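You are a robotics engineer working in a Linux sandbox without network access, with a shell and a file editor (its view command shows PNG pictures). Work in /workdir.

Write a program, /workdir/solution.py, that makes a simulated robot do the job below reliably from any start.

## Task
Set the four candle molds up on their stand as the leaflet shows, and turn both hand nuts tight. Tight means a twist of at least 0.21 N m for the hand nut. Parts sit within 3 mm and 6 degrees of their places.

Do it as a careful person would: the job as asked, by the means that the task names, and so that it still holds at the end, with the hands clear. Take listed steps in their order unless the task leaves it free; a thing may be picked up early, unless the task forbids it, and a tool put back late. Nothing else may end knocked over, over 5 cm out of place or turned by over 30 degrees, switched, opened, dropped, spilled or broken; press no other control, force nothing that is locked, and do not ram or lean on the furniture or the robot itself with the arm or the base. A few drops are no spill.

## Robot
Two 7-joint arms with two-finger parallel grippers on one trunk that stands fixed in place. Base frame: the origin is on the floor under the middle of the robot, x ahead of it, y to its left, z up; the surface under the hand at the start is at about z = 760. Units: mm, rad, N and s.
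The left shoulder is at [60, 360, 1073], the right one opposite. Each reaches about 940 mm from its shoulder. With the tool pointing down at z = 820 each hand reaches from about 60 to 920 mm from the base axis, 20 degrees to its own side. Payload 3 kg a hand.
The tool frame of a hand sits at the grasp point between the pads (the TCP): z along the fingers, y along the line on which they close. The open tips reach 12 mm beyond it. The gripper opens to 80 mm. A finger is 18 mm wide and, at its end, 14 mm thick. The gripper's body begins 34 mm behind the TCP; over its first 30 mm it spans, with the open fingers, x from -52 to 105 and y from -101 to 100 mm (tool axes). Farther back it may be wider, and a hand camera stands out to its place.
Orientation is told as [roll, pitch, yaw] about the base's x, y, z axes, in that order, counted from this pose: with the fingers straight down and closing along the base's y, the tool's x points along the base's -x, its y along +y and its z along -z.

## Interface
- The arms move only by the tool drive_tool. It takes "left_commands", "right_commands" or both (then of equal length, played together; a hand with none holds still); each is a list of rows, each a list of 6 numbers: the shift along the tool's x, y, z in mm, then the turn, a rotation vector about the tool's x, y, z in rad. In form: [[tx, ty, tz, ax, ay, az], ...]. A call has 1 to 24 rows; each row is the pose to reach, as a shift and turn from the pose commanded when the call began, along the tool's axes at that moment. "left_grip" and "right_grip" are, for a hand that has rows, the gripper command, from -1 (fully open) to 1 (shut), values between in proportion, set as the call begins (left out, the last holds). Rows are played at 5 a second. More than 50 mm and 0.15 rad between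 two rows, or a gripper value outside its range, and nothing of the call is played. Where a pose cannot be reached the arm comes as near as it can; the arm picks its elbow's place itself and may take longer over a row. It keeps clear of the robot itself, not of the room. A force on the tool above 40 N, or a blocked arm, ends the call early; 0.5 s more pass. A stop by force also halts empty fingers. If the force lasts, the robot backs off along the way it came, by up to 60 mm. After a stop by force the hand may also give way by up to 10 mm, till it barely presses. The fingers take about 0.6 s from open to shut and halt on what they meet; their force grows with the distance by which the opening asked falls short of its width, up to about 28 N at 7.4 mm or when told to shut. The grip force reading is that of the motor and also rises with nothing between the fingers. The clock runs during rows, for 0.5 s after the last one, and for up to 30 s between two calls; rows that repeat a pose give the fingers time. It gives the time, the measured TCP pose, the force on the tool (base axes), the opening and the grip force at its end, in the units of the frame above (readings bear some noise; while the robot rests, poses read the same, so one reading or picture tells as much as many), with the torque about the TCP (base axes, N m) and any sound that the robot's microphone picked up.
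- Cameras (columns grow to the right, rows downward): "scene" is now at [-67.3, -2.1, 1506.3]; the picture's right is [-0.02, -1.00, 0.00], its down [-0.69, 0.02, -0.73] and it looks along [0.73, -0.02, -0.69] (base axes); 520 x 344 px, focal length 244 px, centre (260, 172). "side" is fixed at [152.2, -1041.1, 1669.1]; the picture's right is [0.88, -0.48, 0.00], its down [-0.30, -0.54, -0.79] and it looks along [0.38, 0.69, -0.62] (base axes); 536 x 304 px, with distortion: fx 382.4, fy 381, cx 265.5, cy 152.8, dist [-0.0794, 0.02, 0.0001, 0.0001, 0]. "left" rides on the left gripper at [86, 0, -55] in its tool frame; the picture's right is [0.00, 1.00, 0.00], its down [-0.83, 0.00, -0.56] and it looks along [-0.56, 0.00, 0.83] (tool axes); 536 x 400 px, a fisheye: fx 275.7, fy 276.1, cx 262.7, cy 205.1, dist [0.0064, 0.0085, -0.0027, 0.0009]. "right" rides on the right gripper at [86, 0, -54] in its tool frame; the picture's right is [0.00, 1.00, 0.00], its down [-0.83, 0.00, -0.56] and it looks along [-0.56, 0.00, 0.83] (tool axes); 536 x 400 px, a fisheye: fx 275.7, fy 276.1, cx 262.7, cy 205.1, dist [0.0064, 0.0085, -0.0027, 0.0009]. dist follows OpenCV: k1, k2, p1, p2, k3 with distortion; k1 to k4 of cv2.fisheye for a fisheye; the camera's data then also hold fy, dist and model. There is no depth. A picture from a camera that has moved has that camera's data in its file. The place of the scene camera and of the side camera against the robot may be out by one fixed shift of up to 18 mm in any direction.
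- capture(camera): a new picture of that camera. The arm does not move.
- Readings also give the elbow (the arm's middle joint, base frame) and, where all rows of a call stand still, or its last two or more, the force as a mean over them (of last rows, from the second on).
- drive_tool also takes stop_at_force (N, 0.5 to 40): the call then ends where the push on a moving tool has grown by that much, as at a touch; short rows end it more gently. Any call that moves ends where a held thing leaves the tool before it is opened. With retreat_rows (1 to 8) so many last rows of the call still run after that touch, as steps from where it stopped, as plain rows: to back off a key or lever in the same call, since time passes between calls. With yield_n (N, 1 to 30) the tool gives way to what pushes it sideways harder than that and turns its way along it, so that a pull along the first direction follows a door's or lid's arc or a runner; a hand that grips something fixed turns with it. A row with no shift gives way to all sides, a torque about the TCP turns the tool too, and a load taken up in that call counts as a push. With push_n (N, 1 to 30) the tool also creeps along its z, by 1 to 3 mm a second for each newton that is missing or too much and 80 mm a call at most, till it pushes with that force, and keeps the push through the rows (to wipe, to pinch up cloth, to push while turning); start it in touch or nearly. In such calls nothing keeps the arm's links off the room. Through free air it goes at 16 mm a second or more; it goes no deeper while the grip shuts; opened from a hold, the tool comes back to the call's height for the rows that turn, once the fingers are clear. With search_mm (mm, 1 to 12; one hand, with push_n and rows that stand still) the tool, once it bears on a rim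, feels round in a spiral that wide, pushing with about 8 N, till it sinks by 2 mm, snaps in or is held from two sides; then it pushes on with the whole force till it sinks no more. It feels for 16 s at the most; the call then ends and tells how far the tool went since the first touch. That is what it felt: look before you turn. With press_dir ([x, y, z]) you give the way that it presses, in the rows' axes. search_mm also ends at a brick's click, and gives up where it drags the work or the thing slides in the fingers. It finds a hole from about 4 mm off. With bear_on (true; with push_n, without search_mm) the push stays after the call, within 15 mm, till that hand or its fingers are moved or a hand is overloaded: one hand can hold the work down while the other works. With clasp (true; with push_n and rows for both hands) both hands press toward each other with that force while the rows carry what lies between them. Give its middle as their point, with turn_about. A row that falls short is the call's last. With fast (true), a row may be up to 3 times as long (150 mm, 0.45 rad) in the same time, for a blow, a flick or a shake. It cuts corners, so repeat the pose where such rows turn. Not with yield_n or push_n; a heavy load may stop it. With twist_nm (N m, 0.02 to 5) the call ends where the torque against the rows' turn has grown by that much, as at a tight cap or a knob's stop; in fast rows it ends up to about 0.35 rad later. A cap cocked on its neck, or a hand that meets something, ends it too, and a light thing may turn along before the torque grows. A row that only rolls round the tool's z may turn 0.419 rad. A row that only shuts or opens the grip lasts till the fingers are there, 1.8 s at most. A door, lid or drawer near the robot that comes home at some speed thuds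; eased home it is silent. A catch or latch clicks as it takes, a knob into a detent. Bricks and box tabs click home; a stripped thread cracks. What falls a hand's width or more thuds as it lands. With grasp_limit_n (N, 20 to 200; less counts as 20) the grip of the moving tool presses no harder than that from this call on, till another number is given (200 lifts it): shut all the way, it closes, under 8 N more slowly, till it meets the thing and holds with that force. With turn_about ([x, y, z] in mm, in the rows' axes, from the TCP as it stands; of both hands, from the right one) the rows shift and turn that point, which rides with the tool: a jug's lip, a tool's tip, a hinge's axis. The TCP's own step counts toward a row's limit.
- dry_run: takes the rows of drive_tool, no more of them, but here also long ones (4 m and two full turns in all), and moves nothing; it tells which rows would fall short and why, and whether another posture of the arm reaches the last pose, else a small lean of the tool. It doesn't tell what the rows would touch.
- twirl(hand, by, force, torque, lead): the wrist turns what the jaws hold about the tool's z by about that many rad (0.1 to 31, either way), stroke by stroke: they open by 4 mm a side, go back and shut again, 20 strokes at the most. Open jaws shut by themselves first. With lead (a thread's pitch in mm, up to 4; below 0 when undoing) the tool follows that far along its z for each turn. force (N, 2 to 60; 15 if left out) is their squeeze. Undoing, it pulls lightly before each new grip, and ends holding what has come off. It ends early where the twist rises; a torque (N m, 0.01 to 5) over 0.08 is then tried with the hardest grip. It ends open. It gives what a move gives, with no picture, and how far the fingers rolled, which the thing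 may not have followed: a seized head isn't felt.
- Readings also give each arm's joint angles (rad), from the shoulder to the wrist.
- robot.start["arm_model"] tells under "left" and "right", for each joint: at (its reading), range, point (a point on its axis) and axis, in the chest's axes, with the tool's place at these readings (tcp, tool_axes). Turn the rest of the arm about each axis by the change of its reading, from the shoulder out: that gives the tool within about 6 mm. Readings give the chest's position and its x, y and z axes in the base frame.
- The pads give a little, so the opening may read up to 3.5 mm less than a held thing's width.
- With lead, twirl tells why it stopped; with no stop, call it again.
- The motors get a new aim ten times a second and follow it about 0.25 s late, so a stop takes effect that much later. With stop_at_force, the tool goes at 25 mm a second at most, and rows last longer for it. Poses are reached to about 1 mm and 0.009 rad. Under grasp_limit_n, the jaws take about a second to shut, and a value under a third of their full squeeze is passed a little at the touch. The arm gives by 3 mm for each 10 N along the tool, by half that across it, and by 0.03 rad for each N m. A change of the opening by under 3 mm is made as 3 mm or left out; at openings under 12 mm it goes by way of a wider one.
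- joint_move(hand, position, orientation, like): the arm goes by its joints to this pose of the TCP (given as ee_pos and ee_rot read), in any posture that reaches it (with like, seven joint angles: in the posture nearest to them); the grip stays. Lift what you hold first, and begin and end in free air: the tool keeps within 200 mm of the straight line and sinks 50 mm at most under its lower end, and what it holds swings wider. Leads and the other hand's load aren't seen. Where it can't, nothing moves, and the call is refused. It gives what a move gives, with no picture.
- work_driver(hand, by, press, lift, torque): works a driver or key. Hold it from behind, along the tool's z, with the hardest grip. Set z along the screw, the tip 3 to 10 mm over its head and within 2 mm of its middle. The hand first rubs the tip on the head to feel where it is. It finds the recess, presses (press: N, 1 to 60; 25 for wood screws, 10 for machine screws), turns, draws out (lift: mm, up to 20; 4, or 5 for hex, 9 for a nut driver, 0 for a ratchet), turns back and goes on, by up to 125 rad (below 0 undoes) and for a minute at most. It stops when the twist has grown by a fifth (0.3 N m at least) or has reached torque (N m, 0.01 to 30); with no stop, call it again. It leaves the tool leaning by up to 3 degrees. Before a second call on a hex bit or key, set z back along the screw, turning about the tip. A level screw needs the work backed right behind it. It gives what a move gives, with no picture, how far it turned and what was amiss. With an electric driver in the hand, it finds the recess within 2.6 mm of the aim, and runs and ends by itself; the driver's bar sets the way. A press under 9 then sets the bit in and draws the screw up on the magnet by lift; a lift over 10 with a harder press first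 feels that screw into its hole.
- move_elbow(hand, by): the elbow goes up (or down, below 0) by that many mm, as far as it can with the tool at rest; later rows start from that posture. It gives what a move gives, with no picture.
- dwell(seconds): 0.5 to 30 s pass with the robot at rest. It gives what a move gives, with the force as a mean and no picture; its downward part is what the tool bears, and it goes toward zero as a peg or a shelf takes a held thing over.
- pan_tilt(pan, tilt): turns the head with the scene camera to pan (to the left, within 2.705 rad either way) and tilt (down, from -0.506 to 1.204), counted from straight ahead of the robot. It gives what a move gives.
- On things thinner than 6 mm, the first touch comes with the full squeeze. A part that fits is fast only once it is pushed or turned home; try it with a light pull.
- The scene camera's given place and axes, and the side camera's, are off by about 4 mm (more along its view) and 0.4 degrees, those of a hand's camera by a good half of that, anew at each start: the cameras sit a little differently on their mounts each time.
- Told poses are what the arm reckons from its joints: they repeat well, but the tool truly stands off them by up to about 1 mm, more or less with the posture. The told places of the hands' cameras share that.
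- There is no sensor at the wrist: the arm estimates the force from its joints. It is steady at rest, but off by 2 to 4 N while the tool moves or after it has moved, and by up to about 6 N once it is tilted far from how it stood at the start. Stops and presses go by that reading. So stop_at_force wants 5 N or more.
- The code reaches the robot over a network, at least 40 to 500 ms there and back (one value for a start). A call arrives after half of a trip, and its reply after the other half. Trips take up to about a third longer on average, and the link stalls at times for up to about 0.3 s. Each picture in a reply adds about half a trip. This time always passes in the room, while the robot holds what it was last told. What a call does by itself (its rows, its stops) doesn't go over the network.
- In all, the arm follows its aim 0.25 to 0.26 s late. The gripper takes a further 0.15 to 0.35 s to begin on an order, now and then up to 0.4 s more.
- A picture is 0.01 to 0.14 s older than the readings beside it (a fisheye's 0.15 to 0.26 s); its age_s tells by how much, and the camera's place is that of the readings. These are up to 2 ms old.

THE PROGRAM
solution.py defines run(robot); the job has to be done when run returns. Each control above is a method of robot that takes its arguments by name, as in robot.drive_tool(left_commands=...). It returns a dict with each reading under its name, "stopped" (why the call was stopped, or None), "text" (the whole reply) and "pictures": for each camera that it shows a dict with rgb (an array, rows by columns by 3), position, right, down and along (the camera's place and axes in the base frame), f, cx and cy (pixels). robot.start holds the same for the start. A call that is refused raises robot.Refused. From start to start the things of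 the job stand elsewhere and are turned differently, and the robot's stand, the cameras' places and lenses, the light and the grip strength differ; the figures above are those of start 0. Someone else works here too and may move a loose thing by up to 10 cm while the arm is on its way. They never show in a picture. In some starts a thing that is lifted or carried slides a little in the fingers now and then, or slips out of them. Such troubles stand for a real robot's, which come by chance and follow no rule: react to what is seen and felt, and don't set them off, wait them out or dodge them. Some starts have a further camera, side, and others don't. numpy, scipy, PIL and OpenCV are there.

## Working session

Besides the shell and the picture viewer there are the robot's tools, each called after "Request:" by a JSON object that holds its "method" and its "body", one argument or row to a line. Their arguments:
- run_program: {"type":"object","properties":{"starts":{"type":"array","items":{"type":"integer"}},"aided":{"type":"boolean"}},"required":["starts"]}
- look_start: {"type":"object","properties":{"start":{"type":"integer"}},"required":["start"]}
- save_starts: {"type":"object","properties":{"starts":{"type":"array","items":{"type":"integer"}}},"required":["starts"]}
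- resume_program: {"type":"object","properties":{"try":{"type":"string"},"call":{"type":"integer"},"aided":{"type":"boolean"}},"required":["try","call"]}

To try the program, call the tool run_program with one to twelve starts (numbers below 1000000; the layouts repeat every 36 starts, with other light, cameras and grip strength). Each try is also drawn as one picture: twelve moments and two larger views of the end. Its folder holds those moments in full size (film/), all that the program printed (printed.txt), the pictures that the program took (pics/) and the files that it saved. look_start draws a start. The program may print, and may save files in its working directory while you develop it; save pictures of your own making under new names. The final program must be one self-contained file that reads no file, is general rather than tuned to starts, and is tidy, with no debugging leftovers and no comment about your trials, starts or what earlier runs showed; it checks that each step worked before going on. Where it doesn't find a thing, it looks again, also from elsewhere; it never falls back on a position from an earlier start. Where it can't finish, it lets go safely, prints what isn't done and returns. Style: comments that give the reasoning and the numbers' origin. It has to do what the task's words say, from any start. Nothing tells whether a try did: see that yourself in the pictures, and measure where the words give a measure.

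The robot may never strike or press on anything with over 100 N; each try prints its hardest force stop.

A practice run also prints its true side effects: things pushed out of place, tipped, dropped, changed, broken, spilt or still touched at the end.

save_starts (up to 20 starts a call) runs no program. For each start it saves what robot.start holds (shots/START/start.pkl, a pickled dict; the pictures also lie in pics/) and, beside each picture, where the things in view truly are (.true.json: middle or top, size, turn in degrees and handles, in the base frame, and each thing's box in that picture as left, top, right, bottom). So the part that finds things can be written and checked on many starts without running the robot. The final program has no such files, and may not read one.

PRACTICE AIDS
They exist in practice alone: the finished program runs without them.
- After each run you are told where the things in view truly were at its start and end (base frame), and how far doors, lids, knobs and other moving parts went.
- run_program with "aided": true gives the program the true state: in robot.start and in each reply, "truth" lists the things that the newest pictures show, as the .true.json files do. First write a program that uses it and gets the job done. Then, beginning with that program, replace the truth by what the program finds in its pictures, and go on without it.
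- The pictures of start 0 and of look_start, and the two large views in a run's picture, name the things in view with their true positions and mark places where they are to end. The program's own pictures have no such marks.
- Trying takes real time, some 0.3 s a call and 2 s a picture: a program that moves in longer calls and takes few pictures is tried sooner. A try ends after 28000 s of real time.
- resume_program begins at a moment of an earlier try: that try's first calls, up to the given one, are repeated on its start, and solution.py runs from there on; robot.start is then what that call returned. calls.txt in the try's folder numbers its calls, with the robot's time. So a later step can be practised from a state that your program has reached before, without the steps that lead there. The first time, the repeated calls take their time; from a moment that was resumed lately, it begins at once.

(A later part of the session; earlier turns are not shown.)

```bash
cd /workdir && cat src/d_find.py src/e_plan.py src/f_scene.py
```

```text
# ---------------------------------------------------------------------------
# Finding things anywhere on the desk
# ---------------------------------------------------------------------------
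CELL = 1.5     # mm; the search covers the desk as far as the arms reach
GRID = np.stack(np.meshgrid(np.arange(500, 980, CELL), np.arange(-720, 480, CELL), 0.0,
                            indexing="ij"), -1)[:, :, 0]

# How a thing stands out from above: the height over the board at which it does, the mix of
# log colours, its shape (half width, half length, corner radius, and the width of the rim that
# counts) and the turns worth trying.
SIGNS = {
    "board": (0, (-1, 0, 1), (BOARD[0], BOARD[1], 0, 40), range(-12, 13, 3)),
    "stand": (BASE[2], (1, 0, -1), (BASE[0], BASE[1], 0, 20), range(-48, 49, 3)),
    "bar": (18, (1, 0, -1), (BAR[0], BAR[1], 0, 12), range(-90, 90, 3)),
    "plug": (13, (1, -1, 0), (19, 19, 19, 19), [0]),
    "nut": (9, (-0.5, 0, -0.5), (14, 14, 14, 14), [0]),
    "tube": (TUBE_H, (0.3, 0.4, 0.3), (TUBE_R, TUBE_R, TUBE_R, 2.5), [0]),
    "lying tube": (16, (0, 0.5, 0.5), (12, 39, 0, 12), range(-90, 90, 15)),
    "pin": (6, (0.5, 1, -0.7), (KNOB_R, KNOB_R, KNOB_R, KNOB_R), [0]),    # a fallen one's knob
}


def stencil(shape, yaw):
    """Weights that take a shape's mean, less the mean of what lies close round it."""
    wide, long, corner, rim = shape
    band = 2.5 if rim < 4 else 5.0 if wide < 20 else 12.0
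    n = int((np.hypot(wide, long) + 2 * band) / CELL)
    xy = np.mgrid[-n:n + 1, -n:n + 1].transpose(1, 2, 0) * CELL @ rot_z(yaw)[:2, :2]
    q = np.abs(xy) - [wide - corner, long - corner]
    d = np.linalg.norm(np.maximum(q, 0), axis=-1) + np.minimum(q.max(-1), 0) - corner
    inside, around = (d <= 0) & (d >= -rim), (d > band / 2) & (d < band * 1.5)
    if rim < 4:      # a tube's bore is darker than its rim too
        around |= (d < -rim - 1) & (d > -rim - 5)
    return (inside / inside.sum() - around / around.sum()).astype(np.float32)


def spots(views, sign, floor, count, allowed=True):
    """The likeliest places of a thing, best first, as frames on the board's level."""
    height, mix, shape, yaws = SIGNS[sign]
    points = GRID + (floor + height) * Z
    total, weights = 0.0, 0.0
    for view in views:
        coarse = points[2::4, 2::4]
        seen = view.shows(coarse.reshape(-1, 3)).reshape(coarse.shape[:2])
        near = (200 / np.linalg.norm(coarse - view.eye.p, axis=-1)) ** 3
        weight = cv2.resize(seen * near, points.shape[1::-1])
        total += weight * (np.log(np.maximum(view.sample(view.project(points)), 0) + 12) @ mix)
        weights += weight
    # The views agree only on what really lies at this height; the rest is smeared.
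    seen = (weights > 0.03).astype(np.float32)
    picture = (total / (weights + 1e-6)).astype(np.float32) * seen
    best, best_yaw = np.full(seen.shape, -9.0), np.zeros(seen.shape)
    for yaw in yaws:
        weight, answer = stencil(shape, yaw), 0.0
        for side in (1, -1):
            part = np.maximum(side * weight, 0)
            cover = cv2.filter2D(seen, -1, part, borderType=cv2.BORDER_CONSTANT)
            mean = cv2.filter2D(picture, -1, part, borderType=cv2.BORDER_CONSTANT) / (cover + 1e-3)
            answer += np.where(cover > 0.6, side * mean, -9)
        best_yaw[answer > best] = yaw
        best = np.maximum(best, answer)
    found, best = [], np.where(allowed, best, -9)
    while len(found) < count and best.max() > 0.08:
        i = np.unravel_index(np.argmax(best), best.shape)
        found.append(Frame(GRID[i] + floor * Z, rot_z(best_yaw[i])))
        best[np.linalg.norm(GRID - GRID[i], axis=-1) < max(20, shape[0] * 1.3)] = -9
    return found


def nearest_views(views, point, count=3):
    views = [v for v in views if v.shows(point, 15)[0]]
    return sorted(views, key=lambda v: np.linalg.norm(v.eye.p - point))[:count]


def resting_poses(sign, spot, tipped):
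    """The poses in which a thing seen at this spot may lie: upright, or any other."""
    if sign == "lying tube":
        R = spot.R @ turn(np.pi / 2 * X)
        return [Frame(spot.p + 12 * Z - R[:, 2] * TUBE_H / 2, R)] * tipped
    if sign == "pin":
        axes = [rot_z(h) @ turn(np.radians(88) * Y) for h in range(0, 360, 10)]
        return [Frame(spot.p + 3 * Z - R[:, 2] * (PIN_H - 8), R) for R in axes] * tipped
    spins = [rot_z(a) for a in ((0, 22.5) if sign == "nut" else (0,))]
    if not tipped:
        lift = {"board": -BOARD[2], "bar": 12}.get(sign, 0)
        return [Frame(spot.p + lift * Z, spot.R @ R) for R in spins]
    if sign not in ("plug", "nut"):
        return []
    # Leaning on the board's edge, on the side, on two rims, or upside down.
    axes = [rot_z(h) @ turn(np.radians(t) * Y) for t in (42, 90, 125) for h in range(0, 360, 45)]
    axes = [R @ spin for R in axes + [turn(np.pi * Y)] for spin in spins]
    return [Frame(spot.p + 9 * Z - R[:, 2] * HEIGHT[sign] / 2, R) for R in axes]


def best_pose(views, kind, starts, others):
    """Fits from every start, and once more from the best few."""
    def refit(frame, windows):
        spin = {"nut": 15, "stand": 3, "bar": 3, "board": 3}.get(kind, 0)
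        if frame.tilt > 1:
            free = freedom((5, 5, 5), (15, 15, spin), frame.R)
        else:
            free = freedom((6, 6, 4), (0, 0, spin))
        return fit(views, kind, frame, free, others, windows, PIN_H - 8 if kind == "pin" else None)
    fits = sorted((refit(s, (9, 5, 2.5)) for s in starts), key=lambda f: -f.score)[:4]
    return max((refit(f.frame, (5, 3, 2, 2)) for f in fits), key=lambda f: f.merit, default=None)


# ---------------------------------------------------------------------------
# Choosing grasps
# ---------------------------------------------------------------------------
WIDTH = {"plug": 30.0, "tube": 2 * TUBE_R, "pin": 2 * KNOB_R, "nut": 2 * NUT_FLAT,
         "bar": 2 * BAR[0]}
OPEN_BY = 12.0                         # the jaws pass a part this much wider than it is
LEANS = np.arange(-67.5, 31, 7.5)      # of the hand against the part's own axis
RISE = {"plug": 40, "pin": 40, "tube": 120, "bar": 40, "nut": 30}   # straight up, till it is free
STANDS_UP = {"plug": 37.5, "nut": 22.5, "tube": 7.5}   # let go so far off upright, it settles

# In the board's frame: the desk, and the room kept clear for the things behind the board,
# the shirt on its left and the leaflet, which leans back by 20 degrees.
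ROOM = [(Frame(), box(-195, 600, -900, 900, -50, 0)), (Frame(), box(185, 600, -900, 900, 0, 70)),
        (Frame(), box(-195, 600, 540, 900, 0, 105)),
        (Frame((175, 0, 0), turn(0.3 * Y)), box(0, 100, -225, 225, 0, 280))]


def grasp(kind, yaw, lean):
    """The tool's pose in a part's frame. The pads' middle lies 3.5 mm beyond the TCP."""
    a = np.radians(abs(lean))
    hang = 8.5 * np.cos(a) + 9 * np.sin(a)       # from that middle down to the lowest corner
    height = {"plug": FLANGE_H + 2 + hang, "nut": BOSS_H + 1 + hang, "tube": TUBE_H - 2,
              "pin": PIN_H - 7, "bar": BAR[2] - 2}[kind]
    R = tool_axes(yaw, lean)
    return Frame(height * Z - 3.5 * R[:, 2], R)


def grasp_yaws(kind):
    return {"bar": (90, -90), "nut": np.arange(0, 360, 45)}.get(kind, np.arange(0, 360, 10))


class Clutter:
    """What the hand must not touch: points on the parts, and the flat things as solids."""

    def __init__(self, things):
        board = next(frame for kind, frame in things if kind == "board")
        self.flats = [(board @ frame, solid) for frame, solid in ROOM]
        points = []
        for kind, frame in things:
            for solid in SOLIDS[kind]:
                if not solid.rounded:
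                    self.flats.append((frame, solid))
                if solid.half[0] < 100:
                    points.append(frame.out(solid.skin(7.0 if solid.rounded else 12.0)))
        self.points = np.vstack(points)
        self.tree = cKDTree(self.points)

    def clearance(self, hand, P, R, gap):
        """The mm between all this and the hand, for each of many poses close together."""
        solids = hand_solids(gap)
        near = self.points[np.linalg.norm(self.points - P.mean(0), axis=-1) < 190]
        clear = np.full(len(P), 50.0)
        if len(near):
            local = ((near - P[:, None]) @ R).astype(np.float32)
            clear = np.min([s.distance(local).min(1) for s in solids], 0)
        skin = np.vstack([s.skin(7.0 if s.half.max() < 10 else 60.0) for s in solids])
        tips = skin[:, 2] > -6
        skin = skin @ R.transpose(0, 2, 1) + P[:, None]
        # The wrist and the forearm behind it, as balls of 65 mm.
        wrist = hand.wrist(P, R[:, :, 2])[:, None]
        balls = wrist + np.array([0, 70, 140])[:, None] * unit(hand.shoulder - wrist)
        clear = np.minimum(clear, self.tree.query(balls)[0].min(1) - 65)
        for frame, solid in self.flats:
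            # The tips may come closer to what the parts lie on: its height is well known.
            scale = np.where(tips & (solid.half[0] > 100) & (solid.half[2] < 30), 3, 1)
            clear = np.minimum(clear, (solid.distance(frame.into(skin)) * scale).min(1))
            clear = np.minimum(clear, solid.distance(frame.into(balls)).min(1) - 65)
        return clear


def best_poses(hand, poses, gap, clutter, entry):
    """Of {lean: poses}, the best pose of each lean that has one, as {lean: (cost, pose)}.

    The hand has to reach the pose from so many mm straight above it.
    """
    leans = np.array([lean for lean in poses for _ in poses[lean]])
    flat = [pose for lean in poses for pose in poses[lean]]
    P, R = np.array([f.p for f in flat]), np.array([f.R for f in flat])
    slack = np.minimum(hand.slack(P, R[:, :, 2]), hand.slack(P + entry * Z, R[:, :, 2]))
    roll = np.abs(hand.roll(P, np.degrees(np.arctan2(-R[:, 0, 1], R[:, 1, 1]))))
    camera_low = np.degrees(np.arctan2(-R[:, 2, 0], -R[:, 2, 2]))
    askew = np.degrees(np.arcsin(np.abs(R[:, 2, 1])))      # of the closing line off the level
    ok = np.flatnonzero((slack > 0) & (roll < 152) & (askew < 26) & (camera_low < 35)
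                        & (camera_low > -69))
    if len(ok) == 0:
        return {}
    clear = clutter.clearance(hand, P[ok], R[ok], gap)
    cost = (0.4 * np.maximum(10 - clear, 0) ** 2 + 0.1 * np.maximum(25 - clear, 0)
            + 0.2 * np.maximum(25 - slack[ok], 0) + 0.01 * roll[ok] + 0.5 * askew[ok]
            + 0.003 * camera_low[ok] ** 2 + 0.3 * np.maximum(camera_low[ok], 0))
    best = {}
    for i in np.argsort(cost):
        if clear[i] > 2:
            best.setdefault(leans[ok[i]], (cost[i], flat[ok[i]]))
    return best


def leans_for(kind, to_seat):
    """The wrist twirls a nut about the tool's axis, so that has to lie close to the stud's."""
    return (-5.0, -3.0, 0.0, 3.0, 5.0) if kind == "nut" and to_seat else LEANS


def ways_to_take(hand, kind, frame, clutter, leans):
    """A tipped part lies low, so the hand may have to hold it nearer to its fingertips."""
    ways = {}
    for lift in (0, 3, 6, 8) if frame.tilt > 10 else (0,):
        poses = {lean: [(frame @ grasp(kind, yaw, lean)).moved(lift * Z)
                        for yaw in grasp_yaws(kind)] for lean in leans}
        found = best_poses(hand, poses, WIDTH[kind] + OPEN_BY, clutter, RISE[kind])
        for lean, (cost, pose) in found.items():
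            if lean not in ways or cost + 2 * lift < ways[lean][0]:
                ways[lean] = (cost + 2 * lift, pose)
    return ways


def ways_to_put(hand, kind, frame, clutter, leans):
    """A nut, being round on its stud, may go down at any turn."""
    yaws = grasp_yaws("plug" if kind == "nut" else kind)
    poses = {lean: [frame @ grasp(kind, yaw, lean) for yaw in yaws] for lean in leans}
    return best_poses(hand, poses, WIDTH[kind] + 8, clutter, RISE[kind])


# ---------------------------------------------------------------------------
# What lies where
# ---------------------------------------------------------------------------
# The leaflet's steps in their order, with each part's places along the stand.
STEPS = {"plug": RING_Y, "pin": RING_Y, "tube": RING_Y, "bar": (0.0,), "nut": STUD_Y}
# Heights of a part's foot on the stand: where it first meets its place, and where it is home.
# A plug stands in its ring, a pin sinks 21 mm into the plug, a tube rests on the plug's flange
# and the bar on the tubes; a nut slides 7 mm onto its stud and is screwed down onto the bar.
MOUTH = {"plug": RING_TOP, "pin": 44.5, "tube": 44.5, "bar": STUD_TOP, "nut": STUD_TOP}
SEAT = {"plug": 19.5, "pin": 23.5, "tube": 33.5, "bar": 113.5, "nut": 131.0}
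NUT_DOWN = SEAT["bar"] + BAR[2]
RACK_TOP = SEAT["pin"] + PIN_H
SPIN = {"nut": 10, "bar": 2}     # degrees that a fit may turn what is not round
STILL = freedom((0, 0, 0))


class Part:
    """A loose part. A pin in the block knows its hole; moves counts its being set aside."""

    def __init__(self, kind, frame, hole=None):
        self.kind, self.frame, self.hole, self.moves = kind, frame, hole, 0

    @property
    def middle(self):
        return self.frame.out(HEIGHT[self.kind] / 2 * Z)


def leaning_pin(views, foot, others):
    """A pin in a hole about 22 mm deep. It leans by 2.5 degrees, any way."""
    leans = [0 * X] + [np.radians(2.5) * rot_z(a) @ X for a in range(0, 360, 60)]
    fits = [fit(views, "pin", foot.moved(spin=lean), freedom((0.3, 0.3, 0.3), (2, 2, 0)), others,
                pivot=11) for lean in leans]
    return max(fits, key=lambda f: f.merit)


class Scene:
    def __init__(self):
        self.stand = self.board = self.block = None
        self.loose = []
        self.placed = {}      # (kind, place): the part's frame on the stand

    def things(self, but=None):
        """All that is known, as (kind, frame), less one loose part, placed part or fixture."""
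        things = {"board": ("board", self.board), "block": ("block", self.block),
                  "stand": ("stand", self.stand)}
        things.update({key: (key[0], self.stand @ frame) for key, frame in self.placed.items()})
        things.update({part: (part.kind, part.frame) for part in self.loose})
        return [thing for key, thing in things.items() if key != but and thing[1] is not None]

    def open_places(self, kind):
        return [y for y in STEPS[kind] if (kind, y) not in self.placed]

    def missing(self, kind):
        return len(self.open_places(kind)) - sum(part.kind == kind for part in self.loose)

    def seat(self, kind, y):
        """Pins and tubes go by their plug, which has 0.6 mm of play in its ring."""
        on_plug = kind in ("pin", "tube")
        xy = self.placed["plug", y].p[:2] if on_plug else (0, y)
        return self.stand @ Frame((*xy, SEAT[kind]))

    def find_stand(self, views):
        starts = spots(views, "stand", DESK_Z + BOARD[2], 2)
        starts += [self.stand] if self.stand is not None else []
        fits = [best_pose(views, "stand", [start],
                          [(kind, start @ frame) for (kind, _), frame in self.placed.items()])
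                for start in starts]
        best = max(fits, key=lambda f: f.merit, default=None)
        if best is not None and best.score > 0.55:
            self.stand = best.frame
            return True
        return False

    def find_board(self, views):
        starts = [start.moved(-BOARD[2] * Z) for start in spots(views, "board", self.stand.p[2], 1)]
        found = best_pose(views, "board", starts, self.things("board"))
        if found is None or found.score < 0.4:
            raise Trouble("the board was not found")
        self.board = found.frame
        block = self.board @ Frame(BLOCK_AT)
        self.block = best_pose(nearest_views(views, block.p), "block", [block], []).frame

    def unclaimed(self):
        """The cells of the search that are near the board and hold no known part."""
        free = SOLIDS["board"][0].distance(self.board.into(GRID + self.stand.p[2] * Z)) < 150
        for kind, frame in self.things():
            if kind not in ("board", "stand", "pin"):
                level = GRID + frame.out(HEIGHT[kind] / 2 * Z)[2] * Z
                free &= SOLIDS[kind][0].distance(frame.into(level)) > 6
        return free

    def claim(self, kind, frame):
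        """Lists a part that was found, unless it is one that is known already."""
        part = Part(kind, frame)
        known = [Part(*thing) for thing in self.things() if thing[0] == kind]
        if all(np.linalg.norm(other.middle - part.middle) > 0.6 * WIDTH[kind] for other in known):
            self.loose.append(part)

    def search(self, views, kind):
        """Lists the parts of a kind that are plain to see, and gives back the doubtful ones."""
        if kind == "pin":
            for hole in map(Frame, BLOCK_HOLES):
                foot = self.block @ hole
                found = leaning_pin(nearest_views(views, foot.p + 80 * Z), foot, self.things())
                if found.score > 0.6 and self.missing(kind) > 0:
                    self.loose.append(Part(kind, found.frame, hole))
        doubtful = []
        for sign in (sign for sign in SIGNS if sign.endswith(kind)):
            count = self.missing(kind) + 2 if self.missing(kind) > 0 else 0
            for spot in spots(views, sign, self.stand.p[2], count, self.unclaimed()):
                near, fits = nearest_views(views, spot.p + SIGNS[sign][0] * Z, 4), []
                for tipped in (False, True):
                    if self.missing(kind) > 0 and not any(f.score > 0.9 for f in fits):
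                        found = best_pose(near, kind, resting_poses(sign, spot, tipped),
                                          self.things())
                        fits += [found] if found else []
                found = max(fits, key=lambda f: f.merit, default=None)
                if found and found.score > 0.75 and found.frame.tilt < 1:
                    self.claim(kind, found.frame)
                elif found and found.score > 0.35:
                    doubtful.append(found)
        return sorted(doubtful, key=lambda f: -f.score)

    def follow(self, part, views):
        """Measures a loose part anew as the hand nears it."""
        others, spin = self.things(part), SPIN.get(part.kind, 0)
        if part.hole is not None:
            self.block = fit(views, "block", self.block, freedom((2, 2, 0.5), (0, 0, 1)),
                             self.things("block")).frame
            found = leaning_pin(views, self.block @ part.hole, self.things(part))
        elif part.frame.tilt < 1:
            found = fit(views, part.kind, part.frame, freedom((5, 5, 0.7), (0, 0, spin)), others,
                        (9, 6, 4, 2.5, 2))
        else:
            free = freedom((1.5, 1.5, 1.5), (3, 3, spin), part.frame.R)
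            found = fit(views, part.kind, part.frame, free, others)
        now = fit(views[-1:], part.kind, found.frame, freedom((0.5, 0.5, 0.5)), others, (3, 2))
        if now.score < 0.5 or np.linalg.norm(found.frame.p - part.frame.p) > 10:
            raise Trouble(f"a {part.kind} is not where it was seen")
        part.frame = found.frame

    def follow_stand(self, views, in_hand):
        """Measures the stand anew: it is loose, and a push of 3 N shifts it."""
        found = fit(views, "stand", self.stand, freedom((4, 4, 0.3), (0, 0, 1.5)),
                    self.things("stand") + in_hand, (9, 6, 4, 2.5, 2))
        if found.score < 0.45:
            raise Trouble("the stand is not where it was seen")
        self.stand = found.frame

    def see_placed(self, views, kind, y, in_hand=()):
        """Tells whether a part is at its place on the stand, and keeps its pose if so."""
        seat, others = self.seat(kind, y), self.things((kind, y)) + list(in_hand)
        if kind == "pin":
            found = leaning_pin(views, seat, others)
        else:
            found = fit(views, kind, seat, freedom((0.7, 0.7, 0.7), (0, 0, SPIN.get(kind, 0))),
                        others, (6, 4, 2.5, 2))
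        there = found.score > 0.55 and np.linalg.norm(found.frame.p - seat.p) < 3
        if there:
            self.placed[kind, y] = self.stand.inv() @ found.frame
        return there
```

```bash
cd /workdir && cat src/g_job.py
```

```text
# ---------------------------------------------------------------------------
# The job
# ---------------------------------------------------------------------------
# Where each hand looks from, as (shift from the stand, yaw, lean). The right one covers the
# stand, the pins and the nuts, the left one the plugs and tubes. Both see the stand from
# several sides, which tells how their cameras sit.
SURVEY = {
    "right": [((-40, 0, 200), 0, 0), ((-30, -30, 190), 90, -10), ((-10, 60, 190), 180, -25),
              ((-20, -200, 200), 180, -20), ((-110, -330, 200), 180, -10),
              ((0, -250, 200), 60, 0)],
    "left": [((-30, 300, 200), -180, -25), ((-120, 220, 200), -180, -15),
             ((-40, 160, 200), -110, -10), ((-70, 180, 200), -20, 0)],
}
HELD_GAP = {"plug": (22, 33), "pin": (9, 15), "tube": (32, 39), "bar": (44, 51), "nut": (27, 35)}
TIGHT = 0.35       # N m; well over the 0.21 asked for, since the wrist only estimates it
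MAX_TROUBLES = 12


class Move:
    """A planned carry: to a place on the stand, or with place None to a free spot."""

    def __init__(self, cost, hand, part, frame, take, put, place=None):
        self.cost, self.hand, self.part, self.put, self.place = cost, hand, part, put, place
        self.frame, self.grip = frame, frame.inv() @ take


class Job:
    def __init__(self, robot):
        self.robot, self.scene = robot, Scene()
        self.right, self.left = Hand(robot, "right"), Hand(robot, "left")
        self.hand = self.left     # the one at work; the other is parked
        self.load = None          # the part that it holds, in the tool's frame
        self.calibrated = False

    # -- Getting about ------------------------------------------------------
    def lowest(self, R):
        """How far below the TCP the hand and its load reach when it is turned so."""
        points = [solid.skin(60.0) for solid in hand_solids(self.hand.gap)]
        if self.load:
            points += [self.load.frame.out(solid.skin(8.0)) for solid in SOLIDS[self.load.kind]]
        return -(np.vstack(points) @ R[2]).min()

    def aloft(self, pose, *turned):
        """The pose, at the height at which everything passes 20 mm over the tallest things."""
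        floor = DESK_Z + BOARD[2] if self.scene.stand is None else self.scene.stand.p[2]
        z = floor + RACK_TOP + 20 + max(self.lowest(f.R) for f in (pose,) + turned)
        return self.hand.within(pose.moved(max(0.0, z - pose.p[2]) * Z), 3)

    def fly(self, goal):
        """Goes up, across and down to the goal; near either end it keeps to the vertical."""
        start, rise = self.hand.aim, RISE[self.load.kind] if self.load else 40
        ends = []
        for end, other in ((start, goal), (goal, start)):
            top = self.aloft(end, other)
            drawn_in = np.linalg.norm((top.p - end.p)[:2]) > 1 and top.p[2] > end.p[2] + rise
            ends.append([end.moved(rise * Z)] * int(drawn_in) + [top] * int(top.p[2] > end.p[2] + 1))
        self.hand.move(*ends[0], *ends[1][::-1], goal)

    def park(self):
        """Takes the hand high up to its side. The left elbow has to keep off the wall."""
        y = 350 if self.scene.board is None else self.scene.board.p[1] + 540
        if self.hand is self.left:
            self.fly(Frame((660, y, 1060), tool_axes(-90)))
        else:
            self.fly(Frame((560, -430, 1060), tool_axes(90)))

    def use(self, hand):
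        if hand is not self.hand:
            self.park()
            self.hand = hand

    def look_from(self, point, yaw, lean):
        self.fly(self.hand.within(Frame(point, tool_axes(yaw, lean)), 15))
        return self.hand.look()

    # -- Looking ------------------------------------------------------------
    def survey(self):
        """Finds the stand, the board and every part that is not yet in its place."""
        scene, views = self.scene, []
        scene.loose = []
        self.use(self.right)
        self.hand.grip(80)
        for y in (-170, -30, -310):      # over the middle of the desk first
            views.append(self.look_from((680, y, 1040), 0, -10))
            if scene.find_stand(views):
                break
        else:
            raise Trouble("the stand was not found")
        centre = scene.stand.p if scene.board is None else scene.board.out((60, 0, BOARD[2]))
        for hand in (self.right, self.left):
            self.use(hand)
            hand.grip(80)
            own = [self.look_from(centre + shift, *turned) for shift, *turned in SURVEY[hand.side]]
            own = views + own if hand is self.right else own
            if not self.calibrated:
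                self.calibrate(own)
            views = own if hand is self.right else views + own
        self.calibrated = True
        if scene.board is None:
            scene.find_board(views)
        step = next((kind for kind in STEPS if scene.open_places(kind)), "nut")
        for y in scene.open_places(step) if step != "nut" else ():
            scene.see_placed(nearest_views(views, scene.seat(step, y).p), step, y)
        # Tall things first, as they hide the low ones.
        doubts = {kind: scene.search(views, kind) for kind in ("pin", "tube", "bar", "plug", "nut")}
        for kind, doubtful in doubts.items():
            for found in doubtful:
                if scene.missing(kind) > 0:
                    self.inspect(Part(kind, found.frame))

    def calibrate(self, views):
        """The camera sits up to 3 mm off its told place. The right hand's view sets the stand."""
        first = self.hand is self.right
        free = freedom((6, 6, 4), (0, 0, 2)) if first else freedom((0.7, 0.7, 0.7), (0, 0, 0.1))
        found = fit(views, "stand", self.scene.stand, free, windows=(8, 6, 4, 2.5, 2, 2),
                    mount=Frame())
        if found.score < 0.5:
            raise Trouble("the stand is not where it was seen")
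        self.hand.mount = found.mount
        for view in views:
            view.eye = view.told @ found.mount
        if first:
            self.scene.stand = found.frame

    def inspect(self, part):
        """Looks at a tipped or doubtful part from three sides, and lists it if it is real."""
        scene, point = self.scene, part.middle + 100 * Z
        self.use(max((self.right, self.left), key=lambda hand: hand.slack(point, -Z)))
        hand, clutter, views = self.hand, Clutter(scene.things()), []
        hand.grip(80)
        for roll, lean in ((-90, 0), (0, 0), (130, -15)):
            yaw = -hand.sign * roll - hand.roll(point, 0)
            pose = hand.within(Frame(point, tool_axes(yaw, lean)), 10)
            while clutter.clearance(hand, pose.p[None], pose.R[None], 80)[0] < 20:
                pose = hand.within(pose.moved(15 * Z), 10)
            self.fly(pose)
            views.append(hand.look())
        spot = Frame((*part.middle[:2], scene.stand.p[2]), rot_z(part.frame.yaw))
        starts = [part.frame]
        if part.kind in ("plug", "nut"):
            starts += resting_poses(part.kind, spot, False) + resting_poses(part.kind, spot, True)
        found = best_pose(views, part.kind, starts, scene.things())
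        if found.score > 0.62:
            scene.claim(part.kind, found.frame)

    def see_load(self, view):
        """Measures the part in the fingers, where it may have slid."""
        kind, held = self.load.kind, self.load.frame
        self.check_grip()
        if kind == "pin":      # the camera sees its sideways lean; the other is known from the pick
            leans = [Frame(held.p * [1, 0, 1] + tip * Y, turn(swing_to(
                held.R[:, 2], unit(held.R[:, 2] * [115, 0, 115] + (knob - tip) * Y))) @ held.R)
                for knob in (-0.5, 0, 0.5) for tip in np.arange(-8, 8.1, 0.4)]
            self.load.frame = max(leans, key=lambda f: rod_contrast(view, view.tool @ f))
            return
        # The grip flattens a rubber plug to the jaws' opening.
        squash = min(1.0, view.gap / 29.7) if kind == "plug" else 1.0
        tool, back = view.tool @ Frame(R=np.diag([1, squash, 1])), np.diag([1, 1 / squash, 1])
        tilt = 0.4 if kind in ("plug", "nut") else 1.5
        found = fit([view], kind, tool @ held, freedom((1.5, 1.5, 0.7), (tilt, tilt, SPIN.get(kind, 0))),
                    pivot=HEIGHT[kind] - 3)
        if found.score > 0.55:
            held = Frame(R=back) @ view.tool.inv() @ found.frame
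            self.load.frame = Frame(held.p, Rotation.from_matrix(held.R).as_matrix())

    def check_grip(self):
        low, high = HELD_GAP[self.load.kind]
        if not low < self.hand.gap < high:
            raise Trouble(f"the {self.load.kind} is not in the fingers (opening {self.hand.gap})")

    # -- Choosing the next move -----------------------------------------------
    def takes(self, hand, part, leans):
        """Yields (lean, cost, the part's frame, the tool's pose). A tube has two like ends."""
        clutter, frames = Clutter(self.scene.things(part)), [part.frame]
        if part.kind == "tube" and part.frame.tilt > 45:
            frames.append(part.frame @ Frame(TUBE_H * Z, turn(np.pi * X)))
        # The parked left hand is in the right one's way at the far left.
        if hand is self.left or part.middle[1] < self.scene.board.p[1] + 375:
            for frame in frames:
                for lean, (cost, pose) in ways_to_take(hand, part.kind, frame, clutter, leans).items():
                    yield lean, cost + 2 * (hand is not self.hand), frame, pose

    def moves_to_stand(self, kind):
        scene, leans = self.scene, leans_for(kind, True)
        clutter, moves = Clutter(scene.things()), []
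        for hand in (self.right, self.left):
            puts = {y: ways_to_put(hand, kind, scene.seat(kind, y), clutter, leans)
                    for y in scene.open_places(kind)}
            for part in scene.loose if any(puts.values()) else ():
                for lean, cost, frame, take in self.takes(hand, part, leans) if part.kind == kind else ():
                    cost += 3 * abs(lean) * (kind == "nut")
                    moves += [Move(cost + ways[lean][0], hand, part, frame, take, ways[lean][1], y)
                              for y, ways in puts.items() if lean in ways]
        return moves

    def free_spots(self, clutter, away_from):
        """A few places on the board with room round them, best where both hands reach."""
        cells = np.mgrid[-120:61:15, -320:321:15].reshape(2, -1).T
        points = self.scene.board.out(np.c_[cells, np.full(len(cells), BOARD[2])])
        low = cKDTree(clutter.points[:, :2]).query(points[:, :2])[0]
        tall = cKDTree(clutter.points[clutter.points[:, 2] > points[0, 2] + 35, :2])
        reach = np.minimum(*(hand.slack(points + 30 * Z, -Z) for hand in (self.right, self.left)))
        worth = (np.minimum(low, 50) + np.minimum(tall.query(points[:, :2])[0], 110)
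                 + 0.5 * np.minimum(reach, 20) - 0.05 * np.linalg.norm(points - away_from, axis=1))
        worth[(low < 30) | (np.linalg.norm(points - away_from, axis=1) < 0)] = -np.inf
        found = []
        while len(found) < 3 and np.isfinite(worth.max()):
            found.append(Frame(points[np.argmax(worth)]))
            worth[np.linalg.norm(points - found[-1].p, axis=1) < 60] = -np.inf
        return found

    def moves_aside(self, part):
        """Moves that stand a part up at a free spot; a low one may be let go leaning."""
        clutter, moves = Clutter(self.scene.things(part)), []
        for hand in (self.right, self.left) if part.kind in STANDS_UP else ():
            takes = list(self.takes(hand, part, LEANS))
            for spot in self.free_spots(clutter, part.middle) if takes else ():
                for put_lean, (put_cost, put) in ways_to_put(hand, part.kind, spot, clutter, LEANS).items():
                    moves += [Move(cost + put_cost + 0.5 * abs(lean - put_lean) + 15 * part.moves,
                                   hand, part, frame, take, put)
                              for lean, cost, frame, take in takes
                              if abs(lean - put_lean) <= STANDS_UP[part.kind]]
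        return moves

    def next_move(self, kind):
        """The cheapest carry to the stand, or else one that makes such a carry possible."""
        def cheapest(moves):
            return min(moves, key=lambda move: move.cost, default=None)
        scene = self.scene
        direct = cheapest(self.moves_to_stand(kind))
        if direct and direct.cost < 35:
            return direct
        parts = [part for part in scene.loose if part.kind == kind]
        aside = cheapest([move for part in parts for move in self.moves_aside(part)])
        if not aside or aside.cost > 25:      # hemmed in: a neighbour has to make room
            def distance(other):
                return min(np.linalg.norm((other.middle - part.middle)[:2]) for part in parts)
            near = [other for other in scene.loose if other.kind == "tube" and other not in parts
                    and parts and distance(other) < 130]
            for other in sorted(near, key=distance):
                room = cheapest(self.moves_aside(other))
                if room and room.cost < (aside.cost if aside else np.inf):
                    aside = room
                    break
        if direct and (not aside or direct.cost < aside.cost + 25):
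            return direct
        if not aside:
            raise Trouble(f"no {kind} was found that a hand can take to the stand")
        return aside

    # -- Handling -------------------------------------------------------------
    def take(self, move):
        """Picks the part up, measuring it twice on the way down."""
        hand, scene, part = self.hand, self.scene, move.part
        part.frame = move.frame
        self.fly(self.aloft(part.frame @ move.grip))
        hand.grip(WIDTH[part.kind] + OPEN_BY)
        views = [hand.look()]
        scene.follow(part, views)
        self.fly((part.frame @ move.grip).moved(35 * Z))
        views.append(hand.look())
        scene.follow(part, views)
        pose = part.frame @ move.grip
        if hand.feel(pose.moved(25 * Z), pose, pose, force=10):
            raise Trouble(f"the fingers met something on the way to a {part.kind}")
        hand.grip(0)
        # The pads draw the part into their middle plane.
        held = hand.pose.inv() @ part.frame
        axis = held.R[:, 2]
        held = Frame(held.p * [1, 0, 1], turn(swing_to(axis, unit(axis * [1, 0, 1]))) @ held.R)
        self.load = Part(part.kind, held, part.hole)
        self.load.moves = part.moves
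        scene.loose.remove(part)
        self.check_grip()
        hand.move(pose.moved(30 * Z), step=15)

    def holding(self, seat, pose, height):
        """The tool's pose, near the given one, that holds the load upright over a seat."""
        R = pose.R @ self.load.frame.R
        R = turn(swing_to(R[:, 2], Z)) @ R
        if self.load.kind == "bar":
            R = rot_z(wrap(seat.yaw - Frame(R=R).yaw, 180)) @ R
        return Frame(seat.p + height * Z, R) @ self.load.frame.inv()

    def insert(self, y, pose):
        """Sets the load into its place. Where it meets a rim, it looks again and tries beside."""
        hand, scene, kind = self.hand, self.scene, self.load.kind
        depth = MOUTH[kind] - SEAT[kind]

        def at(height, nudge=(0, 0)):
            across = rot_z(pose.yaw) @ (*nudge, 0)
            return self.holding(scene.seat(kind, y).moved(across), pose, height)

        def measure():
            view = hand.look()
            self.see_load(view)
            in_hand = [(kind, view.tool @ self.load.frame)]
            if kind != "bar" or len(seen) == 0:
                scene.follow_stand([view], in_hand)
            if kind in ("pin", "tube"):
                scene.see_placed([view], "plug", y, in_hand)
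            seen.append(view)

        def height():
            self.check_grip()
            return (hand.pose @ self.load.frame).p[2] - scene.seat(kind, y).p[2]

        seen = []
        self.fly(self.aloft(hand.aim if kind == "bar" else at(0)))
        measure()
        self.fly(at(RACK_TOP + 8 - SEAT[kind]) if kind in ("tube", "bar") else at(depth + 8))
        if kind == "tube" and hand.feel(at(depth + 8), force=8):
            raise Trouble("the tube met something on its way over the pin")
        for nudge in NUDGES[kind]:
            measure()
            start = height()
            hand.feel(at(start - 3, nudge), at(-4, nudge), force=6)
            for force in (12, 18) if kind != "nut" else ():
                if 0.8 < height() < depth - 1:
                    hand.feel(hand.aim.moved(-12 * Z), force=force)
            if height() < 2.5:
                break
            hand.move(hand.aim.moved((start - height()) * Z), step=15)
        else:
            raise Trouble(f"the {kind} does not go into its place")

    def let_go(self):
        self.hand.grip(WIDTH[self.load.kind] + 8)
        self.load = None
        self.hand.move(self.hand.aim.moved(40 * Z), step=20)

    def set_down(self, pose):
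        """Lowers the load onto the board under this pose, and finds it again when it is free."""
        hand, scene, load = self.hand, self.scene, self.load
        low = min(((pose @ load.frame).out(s.skin(4.0))[:, 2]).min() for s in SOLIDS[load.kind])
        pose = pose.moved((scene.stand.p[2] - low) * Z)
        self.fly(pose.moved(15 * Z))
        self.check_grip()
        hand.feel(pose.moved(-5 * Z), force=5)
        self.let_go()
        middle = Part(load.kind, pose @ load.frame).middle
        spot = Frame((*middle[:2], scene.stand.p[2]))
        starts = [start.moved((dx, dy, 0)) for start in resting_poses(load.kind, spot, False)
                  for dx, dy in ((0, 0), (6, 0), (-6, 0), (0, 6), (0, -6))]
        found = best_pose([hand.look()], load.kind, starts, scene.things())
        if found.score < 0.7:
            raise Trouble(f"the {load.kind} does not stand where it was set down")
        scene.loose.append(Part(load.kind, Frame((*found.frame.p[:2], spot.p[2]), found.frame.R)))
        scene.loose[-1].moves = load.moves + 1

    def tighten(self, y):
        """Twirls the nut down: 7.5 mm at 1.25 mm a turn are 38 rad."""
        hand = self.hand
        self.load = None
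        for _ in range(3):
            hand.read(self.robot.twirl(hand=hand.side, by=25, force=20, torque=TIGHT, lead=1.25))
            hand.aim = hand.pose
            if "twist" in (hand.stopped or ""):
                break
        else:
            raise Trouble("a nut turns without getting tight")
        hand.move(hand.aim.moved(40 * Z), step=20)
        self.scene.placed["nut", y] = Frame((0, y, NUT_DOWN))

    def carry(self, move):
        kind, y = move.part.kind, move.place
        self.use(move.hand)
        self.take(move)
        if y is None:
            return self.set_down(move.put)
        self.insert(y, move.put)
        if kind == "nut":
            return self.tighten(y)
        self.let_go()
        view = self.hand.look()
        if kind != "bar":
            self.scene.follow_stand([view], [(kind, self.scene.seat(kind, y))])
        if not self.scene.see_placed([view], kind, y):
            raise Trouble(f"the {kind} is not seen in its place")

    def free_hand(self):
        """After a trouble: gets the hand up and empty, putting down what it still holds."""
        hand = self.hand
        if self.load and HELD_GAP[self.load.kind][0] < hand.gap:
            self.fly(self.aloft(hand.aim))
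            clutter = Clutter(self.scene.things())
            spot = self.free_spots(clutter, hand.aim.p)[0]
            self.set_down(hand.within(self.holding(spot, hand.aim, 0), 5))
        self.load = None
        self.fly(self.aloft(hand.aim))

    def work(self):
        troubles, lost = 0, True
        while troubles < MAX_TROUBLES:
            try:
                if lost:
                    self.free_hand()
                    self.survey()
                    lost = False
                kind = next((kind for kind in STEPS if self.scene.open_places(kind)), None)
                if kind is None:
                    break
                self.carry(self.next_move(kind))
            except (Trouble, self.robot.Refused) as trouble:
                print("Looking again:", trouble)
                troubles, lost = troubles + 1, True
        self.park()


# Shifts to try when a part meets the rim of its place, along and across the camera's view.
RING = [(0, 0), (0, 0), (1, 0), (-1, 0), (0, 1), (0, -1), (2, 0), (-2, 0)]
NUDGES = {kind: np.array(RING) * size for kind, size in
          {"plug": 1.5, "pin": 3.5, "tube": 1.5, "bar": 1.2, "nut": 1.2}.items()}


def run(robot):
    Job(robot).work()
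```

```bash
cd /workdir && cat dev_log.py t8.py t13.py t14.py dbg.py lay.py
```

```text
# ======== development harness ========
import pickle, time, os, traceback, sys
NAME={'plug':'mold plug','tube':'mold tube','nut':'hand nut','pin':'wick pin','bar':'clamp bar','stand':'mold stand'}
LOG=open('log.txt','w'); G={'truth':[],'calls':0,'t':0,'elbow':0,'views':[]}
def log(*a): print('[%d %.0fs]'%(G['calls'],G['t']),*a,file=LOG,flush=True)
np.set_printoptions(precision=1,suppress=True,linewidth=200)
class Spy:
    def __init__(s,r): s.r=r; s.start=r.start; s.Refused=r.Refused
    def __getattr__(s,n):
        def call(**k):
            G['calls']+=1; r=getattr(s.r,n)(**k); G['t']=r.get('time',G['t'])
            if 'truth' in r and n=='capture': G['truth']=r['truth']
            if 'left_elbow' in r: G['elbow']=max(G['elbow'],r['left_elbow'][1])
            if r['stopped'] and 'stop_at_force' not in k or n=='twirl': log('  stop',n,r['stopped'],[l for l in r['text'].split('\n') if 'rolled' in l or 'strokes' in l])
            for l in r['text'].split('\n'):
                if 'sound' in l or 'heard' in l or 'left the' in l: log('  SOUND',l)
            return r
        return call
def true_near(kind,frame):
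    c=frame.out(Z*({'stand':69}.get(kind) or HEIGHT[kind]/2)); T=[t for t in G['truth'] if t['name']==NAME.get(kind) and 'size' in t]
    if not T: return ''
    t=min(T,key=lambda t:np.linalg.norm(np.array(t['centre'])-c)); return 'err %s tilt %.1f/%d'%(c-t['centre'],frame.tilt,t['tilt'])
_fit=fit
def fit(views,kind,*a,**k):
    f=_fit(views,kind,*a,**k); G[kind]=f; return f
def wrap_(cls,name,after=None,before=None):
    f=getattr(cls,name)
    def g(s,*a,**k):
        if before: before(s,*a,**k)
        try: r=f(s,*a,**k)
        except Trouble as e:
            if after and cls is Scene: log('  FAIL',name,e,{k:'%.2f/%d'%(G[k].score,G[k].count) for k in HEIGHT if k in G})
            raise
        if after: after(s,r,*a,**k)
        return r
    setattr(cls,name,g)
sc=lambda k:'%.2f/%d'%(G[k].score,G[k].count)
def _look(h,v): G['views'].append(dict(call=G['calls'],side=h.side,tool=(v.tool.p,v.tool.R),gap=v.gap,mount=(h.mount.p,h.mount.R)))
wrap_(Hand,'look',_look)
wrap_(Hand,'feel',lambda h,r,*g,force:log('   feel',force,r,'off',h.pose.p-g[-1].p,'gap',h.gap,(h.stopped or '')[:60] if r and 'touch' not in (h.stopped or '') else ''))
wrap_(Scene,'follow',lambda s,r,p,v:log('   follow',p.kind,p.frame.p,sc(p.kind),true_near(p.kind,p.frame)))
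wrap_(Scene,'follow_stand',lambda s,r,*a:log('   stand',s.stand.p,'%.2f'%s.stand.yaw,sc('stand')))
wrap_(Scene,'see_placed',lambda s,r,v,k,y,*a:log('   placed',k,y,r,s.stand.into(G[k].frame.p)-[0,y,SEAT[k]],sc(k),true_near(k,s.stand@s.placed[k,y]) if r else ''))
wrap_(Job,'see_load',lambda j,r,v:log('   load',j.load.frame.p,sc(j.load.kind),(v.tool@j.load.frame).p,true_near(j.load.kind,v.tool@j.load.frame)))
wrap_(Job,'calibrate',lambda j,r,v:log(' calib',j.hand.side,j.hand.mount.p,G['stand'].frame.p,sc('stand')))
wrap_(Job,'inspect',lambda j,r,p:log(' inspect',p.kind,p.middle,'%.0f'%p.frame.tilt,sc(p.kind)))
wrap_(Job,'survey',lambda j,r:log('SURVEY board',j.scene.board.p,'block',j.scene.block.p,' '.join('%s(%d,%d,%d|%d)'%(p.kind,*p.middle,p.frame.tilt) for p in j.scene.loose),'missing',{k:j.scene.missing(k) for k in STEPS if j.scene.missing(k)}))
def _save(j,kind):
    hs=[{k:v for k,v in h.__dict__.items() if k!='robot'} for h in(j.right,j.left)]
    def plain(o):
        if isinstance(o,Frame): return ('F',o.p,o.R)
        if isinstance(o,Part): return ('P',plain(o.__dict__))
        if isinstance(o,dict): return {k:plain(v) for k,v in o.items()}
        if isinstance(o,(list,tuple)): return type(o)(plain(v) for v in o)
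        return o
    G.setdefault('states',{})[G['calls']]=plain(dict(hands=hs,scene=j.scene.__dict__,side=j.hand.side))
def _move(j,m,kind): log('MOVE',m.part.kind,m.hand.side,m.part.middle,'->',m.place if m.place is not None else m.put.p,'cost %.1f'%m.cost,'yaw %.0f->%.0f'%((m.frame@m.grip).yaw,m.put.yaw),'lean %.0f'%np.degrees(np.arctan2(-m.grip.R[2,0],-m.grip.R[2,2])))
wrap_(Job,'next_move',_move,_save)
wrap_(Job,'free_hand',before=lambda j:log('RECOVER',sys.exc_info()[1] or ''))
_print=print
def print(*a,**k):
    _print(*a,**k)
    if 'file' not in k: log('PRINT',*a)
RESUME=None
def run(robot):
    j=Job(Spy(robot)); t=time.process_time()
    if RESUME:
        def back(o):
            if isinstance(o,tuple) and o and isinstance(o[0],str) and o[0]=='F': return Frame(o[1],o[2])
            if isinstance(o,tuple) and o and isinstance(o[0],str) and o[0]=='P': p=Part.__new__(Part); p.__dict__.update(back(o[1])); return p
            if isinstance(o,dict): return {k:back(v) for k,v in o.items()}
            if isinstance(o,(list,tuple)): return type(o)(back(v) for v in o)
            return o
        s=back(pickle.loads(RESUME[1])); G['calls']=RESUME[0]
        for h,d in zip((j.right,j.left),s['hands']): h.__dict__.update(d)
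        j.scene.__dict__.update(s['scene']); j.hand=getattr(j,s['side']); j.calibrated=True
        real=j.survey; j.survey=lambda:setattr(j,'survey',real); free=j.free_hand; j.free_hand=lambda:setattr(j,'free_hand',free)
    try: j.work()
    finally:
        log('END cpu %.0f'%(time.process_time()-t),'elbow',G['elbow'],sorted(j.scene.placed))
        pickle.dump(dict(views=G['views'],states=G.get('states')),open('state.pkl','wb'))
from dbg import *
import sys,time
from lay import truth
np.set_printoptions(precision=1,suppress=True,linewidth=200)
g=load('a_geom.py','b_fit.py','c_hand.py','d_find.py','e_plan.py'); globals().update(g)
class Rob: start=pickle.load(open('shots/0/start.pkl','rb'))
H={s:Hand(Rob,s) for s in('left','right')}
def layout(s):
    T=truth(s); off=[t for t in T if t['name']=='clamp bar'][0]['centre'][1]+160
    th=[('board',Frame([740,-160+off,760])),('stand',Frame([800,-160+off,772])),('bar',Frame([670,-160+off,784]))]
    for t in T:
        k={'mold plug':'plug','mold tube':'tube','hand nut':'nut','wick pin':'pin'}.get(t['name'])
        if not k: continue
        c=np.array(t['centre']); R=np.eye(3)
        if t['tilt']>5:
            head=180 if c[0]<580 else 90 if c[1]>0 else -90
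            R=rot_z(head)@turn(np.radians(t['tilt'])*Y)
        elif k=='nut': R=rot_z(t['yaw']+22.5)
        th.append((k,Frame(c-R[:,2]*HEIGHT[k]/2,R)))
    return th,off
def show(w): return ' '.join('%g:%.0f@%.0f'%(l,w[l][0],w[l][1].yaw) for l in sorted(w))
if __name__=='__main__':
  for off in(-50,0,50,100):
    st=Frame([800,-160+off,772]); base=[('board',Frame([740,-160+off,760])),('stand',st)]
    Zs={'plug':18,'pin':21,'tube':32}
    for kind,have in(('plug',['plug']),('pin',['plug','pin']),('tube',['plug','pin','tube'])):
        for y in RING_Y:
            th=base+[(k,st@Frame([0,yy,Zs[k]])) for k in have for yy in RING_Y if not(k==kind and yy==y)]
            for h in H:
                t=time.time(); w=ways_to_put(H[h],kind,st@Frame([0,y,Zs[kind]]),Clutter(th),125 if kind=='tube' else 40)
                if w: print(off,kind,y,h,'%.1fs'%(time.time()-t),show(w))
# planner dry run over all layouts
from dbg import *
import sys,time,glob,os
import t8
g=load(*sorted(os.path.basename(f) for f in glob.glob('src/*.py'))); globals().update(g)
np.set_printoptions(precision=0,suppress=True,linewidth=200)
for s in ([int(a) for a in sys.argv[1:]] or range(36)):
    th,off=t8.layout(s); j=Job(t8.Rob); sc=j.scene; t0=time.time()
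    for k,f in th:
        f=Frame(f.p,f.R)
        if k in('board','stand'): setattr(sc,k,f)
        else: sc.loose.append(Part(k,f))
    sc.block=sc.board@Frame(BLOCK_AT); out=''
    for n in range(30):
        kind=next((k for k in STEPS if sc.open_places(k)),None)
        if not kind: break
        try: m=j.next_move(kind)
        except Trouble as e: out+=' FAIL '+str(e); break
        j.hand=m.hand; lean=np.degrees(np.arctan2(-m.grip.R[2,0],-m.grip.R[2,2]))
        if m.place is None:
            m.part.frame=Frame((*(m.put@m.grip.inv()).out(Z*HEIGHT[m.part.kind]/2)[:2],772)); m.part.moves+=1; out+=' [%s %s%.0f>%d,%d]'%(m.part.kind,m.hand.side[0],m.cost,*m.part.frame.p[:2])
        else:
            sc.loose.remove(m.part); sc.placed[kind,m.place]=Frame((0,m.place,SEAT[kind]))
            if m.cost>15 or kind=='nut': out+=' %s:%s%.0f/%.0f'%(kind[:2],m.hand.side[0],m.cost,lean)
    print(s,'%d'%off,'%.0fs'%(time.time()-t0),out,flush=True)
from dbg import *
import sys,time,glob,os
import t8
g=load(*sorted(os.path.basename(f) for f in glob.glob('src/*.py'))); globals().update(g)
np.set_printoptions(precision=0,suppress=True,linewidth=200)
j=Job(t8.Rob); base=[('board',Frame([740,-160,760])),('stand',Frame([800,-160,772]))]
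c=Clutter(base)
for h in(j.left,j.right):
  for lean in LEANS:
    poses=[Frame([875,54,772])@grasp('plug',y,lean) for y in range(0,360,10)]
    P,R=np.array([f.p for f in poses]),np.array([f.R for f in poses]); sl=h.slack(P,R[:,:,2]); roll=h.roll(P,np.arange(0,360,10)); cl=c.clearance(h,P,R,42)
    o=' '.join('%d:s%.0f,r%.0f,c%.0f'%(10*i,sl[i],roll[i],cl[i]) for i in range(36) if sl[i]>-8)
    if o: print(h.side,lean,o)
import pickle, numpy as np, cv2
from PIL import Image
def load(*names):
    g={}
    exec('\n'.join(open('/workdir/src/'+n).read() for n in names),g)
    return g
def draw(g,view,items,others=(),sc=4,pad=25,size=None):
    im=cv2.resize(np.clip(view.rgb,0,255).astype(np.uint8),None,fx=sc,fy=sc,interpolation=cv2.INTER_CUBIC)
    allp=[]
    for kind,fr in items:
        e=g['visible_edges'](view,kind,fr,others)
        if not len(e): continue
        off,sure,_=g['match_edges'](view,e,2)
        px=view.project(e[:,:3]); allp.append(px)
        for p,o,s in zip(px,off,sure):
            c=(0,255,0) if abs(o)<1.2 and s>.15 else (255,0,255)
            cv2.circle(im,tuple(int(round(v)) for v in (p+.5)*sc-.5),1,c,-1)
    if allp and pad is not None:
        a=np.vstack(allp); lo=np.maximum(a.min(0)-pad,0); hi=a.max(0)+pad
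        im=im[int(lo[1]*sc):int(hi[1]*sc),int(lo[0]*sc):int(hi[0]*sc)]
    return np.ascontiguousarray(im[::-1,::-1])
def sheet(ims,name,cols=4,cell=(390,390),labels=None):
    rows=(len(ims)+cols-1)//cols
    W=np.zeros((rows*cell[1],cols*cell[0],3),np.uint8)
    for k,im in enumerate(ims):
        s=min(cell[0]/im.shape[1],cell[1]/im.shape[0]); im=cv2.resize(im,(int(im.shape[1]*s),int(im.shape[0]*s)),interpolation=cv2.INTER_AREA if s<1 else cv2.INTER_CUBIC)
        y,x=k//cols*cell[1],k%cols*cell[0]; W[y:y+im.shape[0],x:x+im.shape[1]]=im
        if labels: cv2.putText(W,str(labels[k]),(x+3,y+14),0,0.45,(255,255,0),1)
    Image.fromarray(W).save(name)
import json,glob,pickle,sys
def truth(s):
    T={}
    for f in glob.glob(f'shots/{s}/pics/*.true.json'):
        for t in json.load(open(f))['things']:
            if 'centre' in t: T[(t['name'],tuple(t['centre']))]=t
            else: T[(t['name'],str(t.get('top')))]=t
    return list(T.values())
if __name__=='__main__':
  other=set()
  for s in range(36):
    T=truth(s)
    st=pickle.load(open(f'shots/{s}/start.pkl','rb'))
    out=f"{s} L{[int(v) for v in st['left_ee_pos']]} R{[int(v) for v in st['right_ee_pos']]}"
    for n in ['blue project board','clamp bar','hand nut','mold plug','mold tube','wick pin']:
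        L=[t for t in T if t['name']==n and 'size' in t]
        if n=='wick pin': L=sorted(L,key=lambda t:t['centre'])[:1]
        out+=' '+n.split()[-1]+':'+''.join(str((*map(int,t['centre']),int(t['yaw'])) if n in('clamp bar','blue project board') else tuple(map(int,t['centre'][:2]))).replace(' ','') for t in L)
    print(out)
    for t in T:
        if 'size' not in t or t['name'] not in ['blue project board','clamp bar','hand nut','mold plug','mold tube','wick pin']: 
            t.pop('box',None); other.add(str(t))
  for o in list(other)[:12]: print(o)
```

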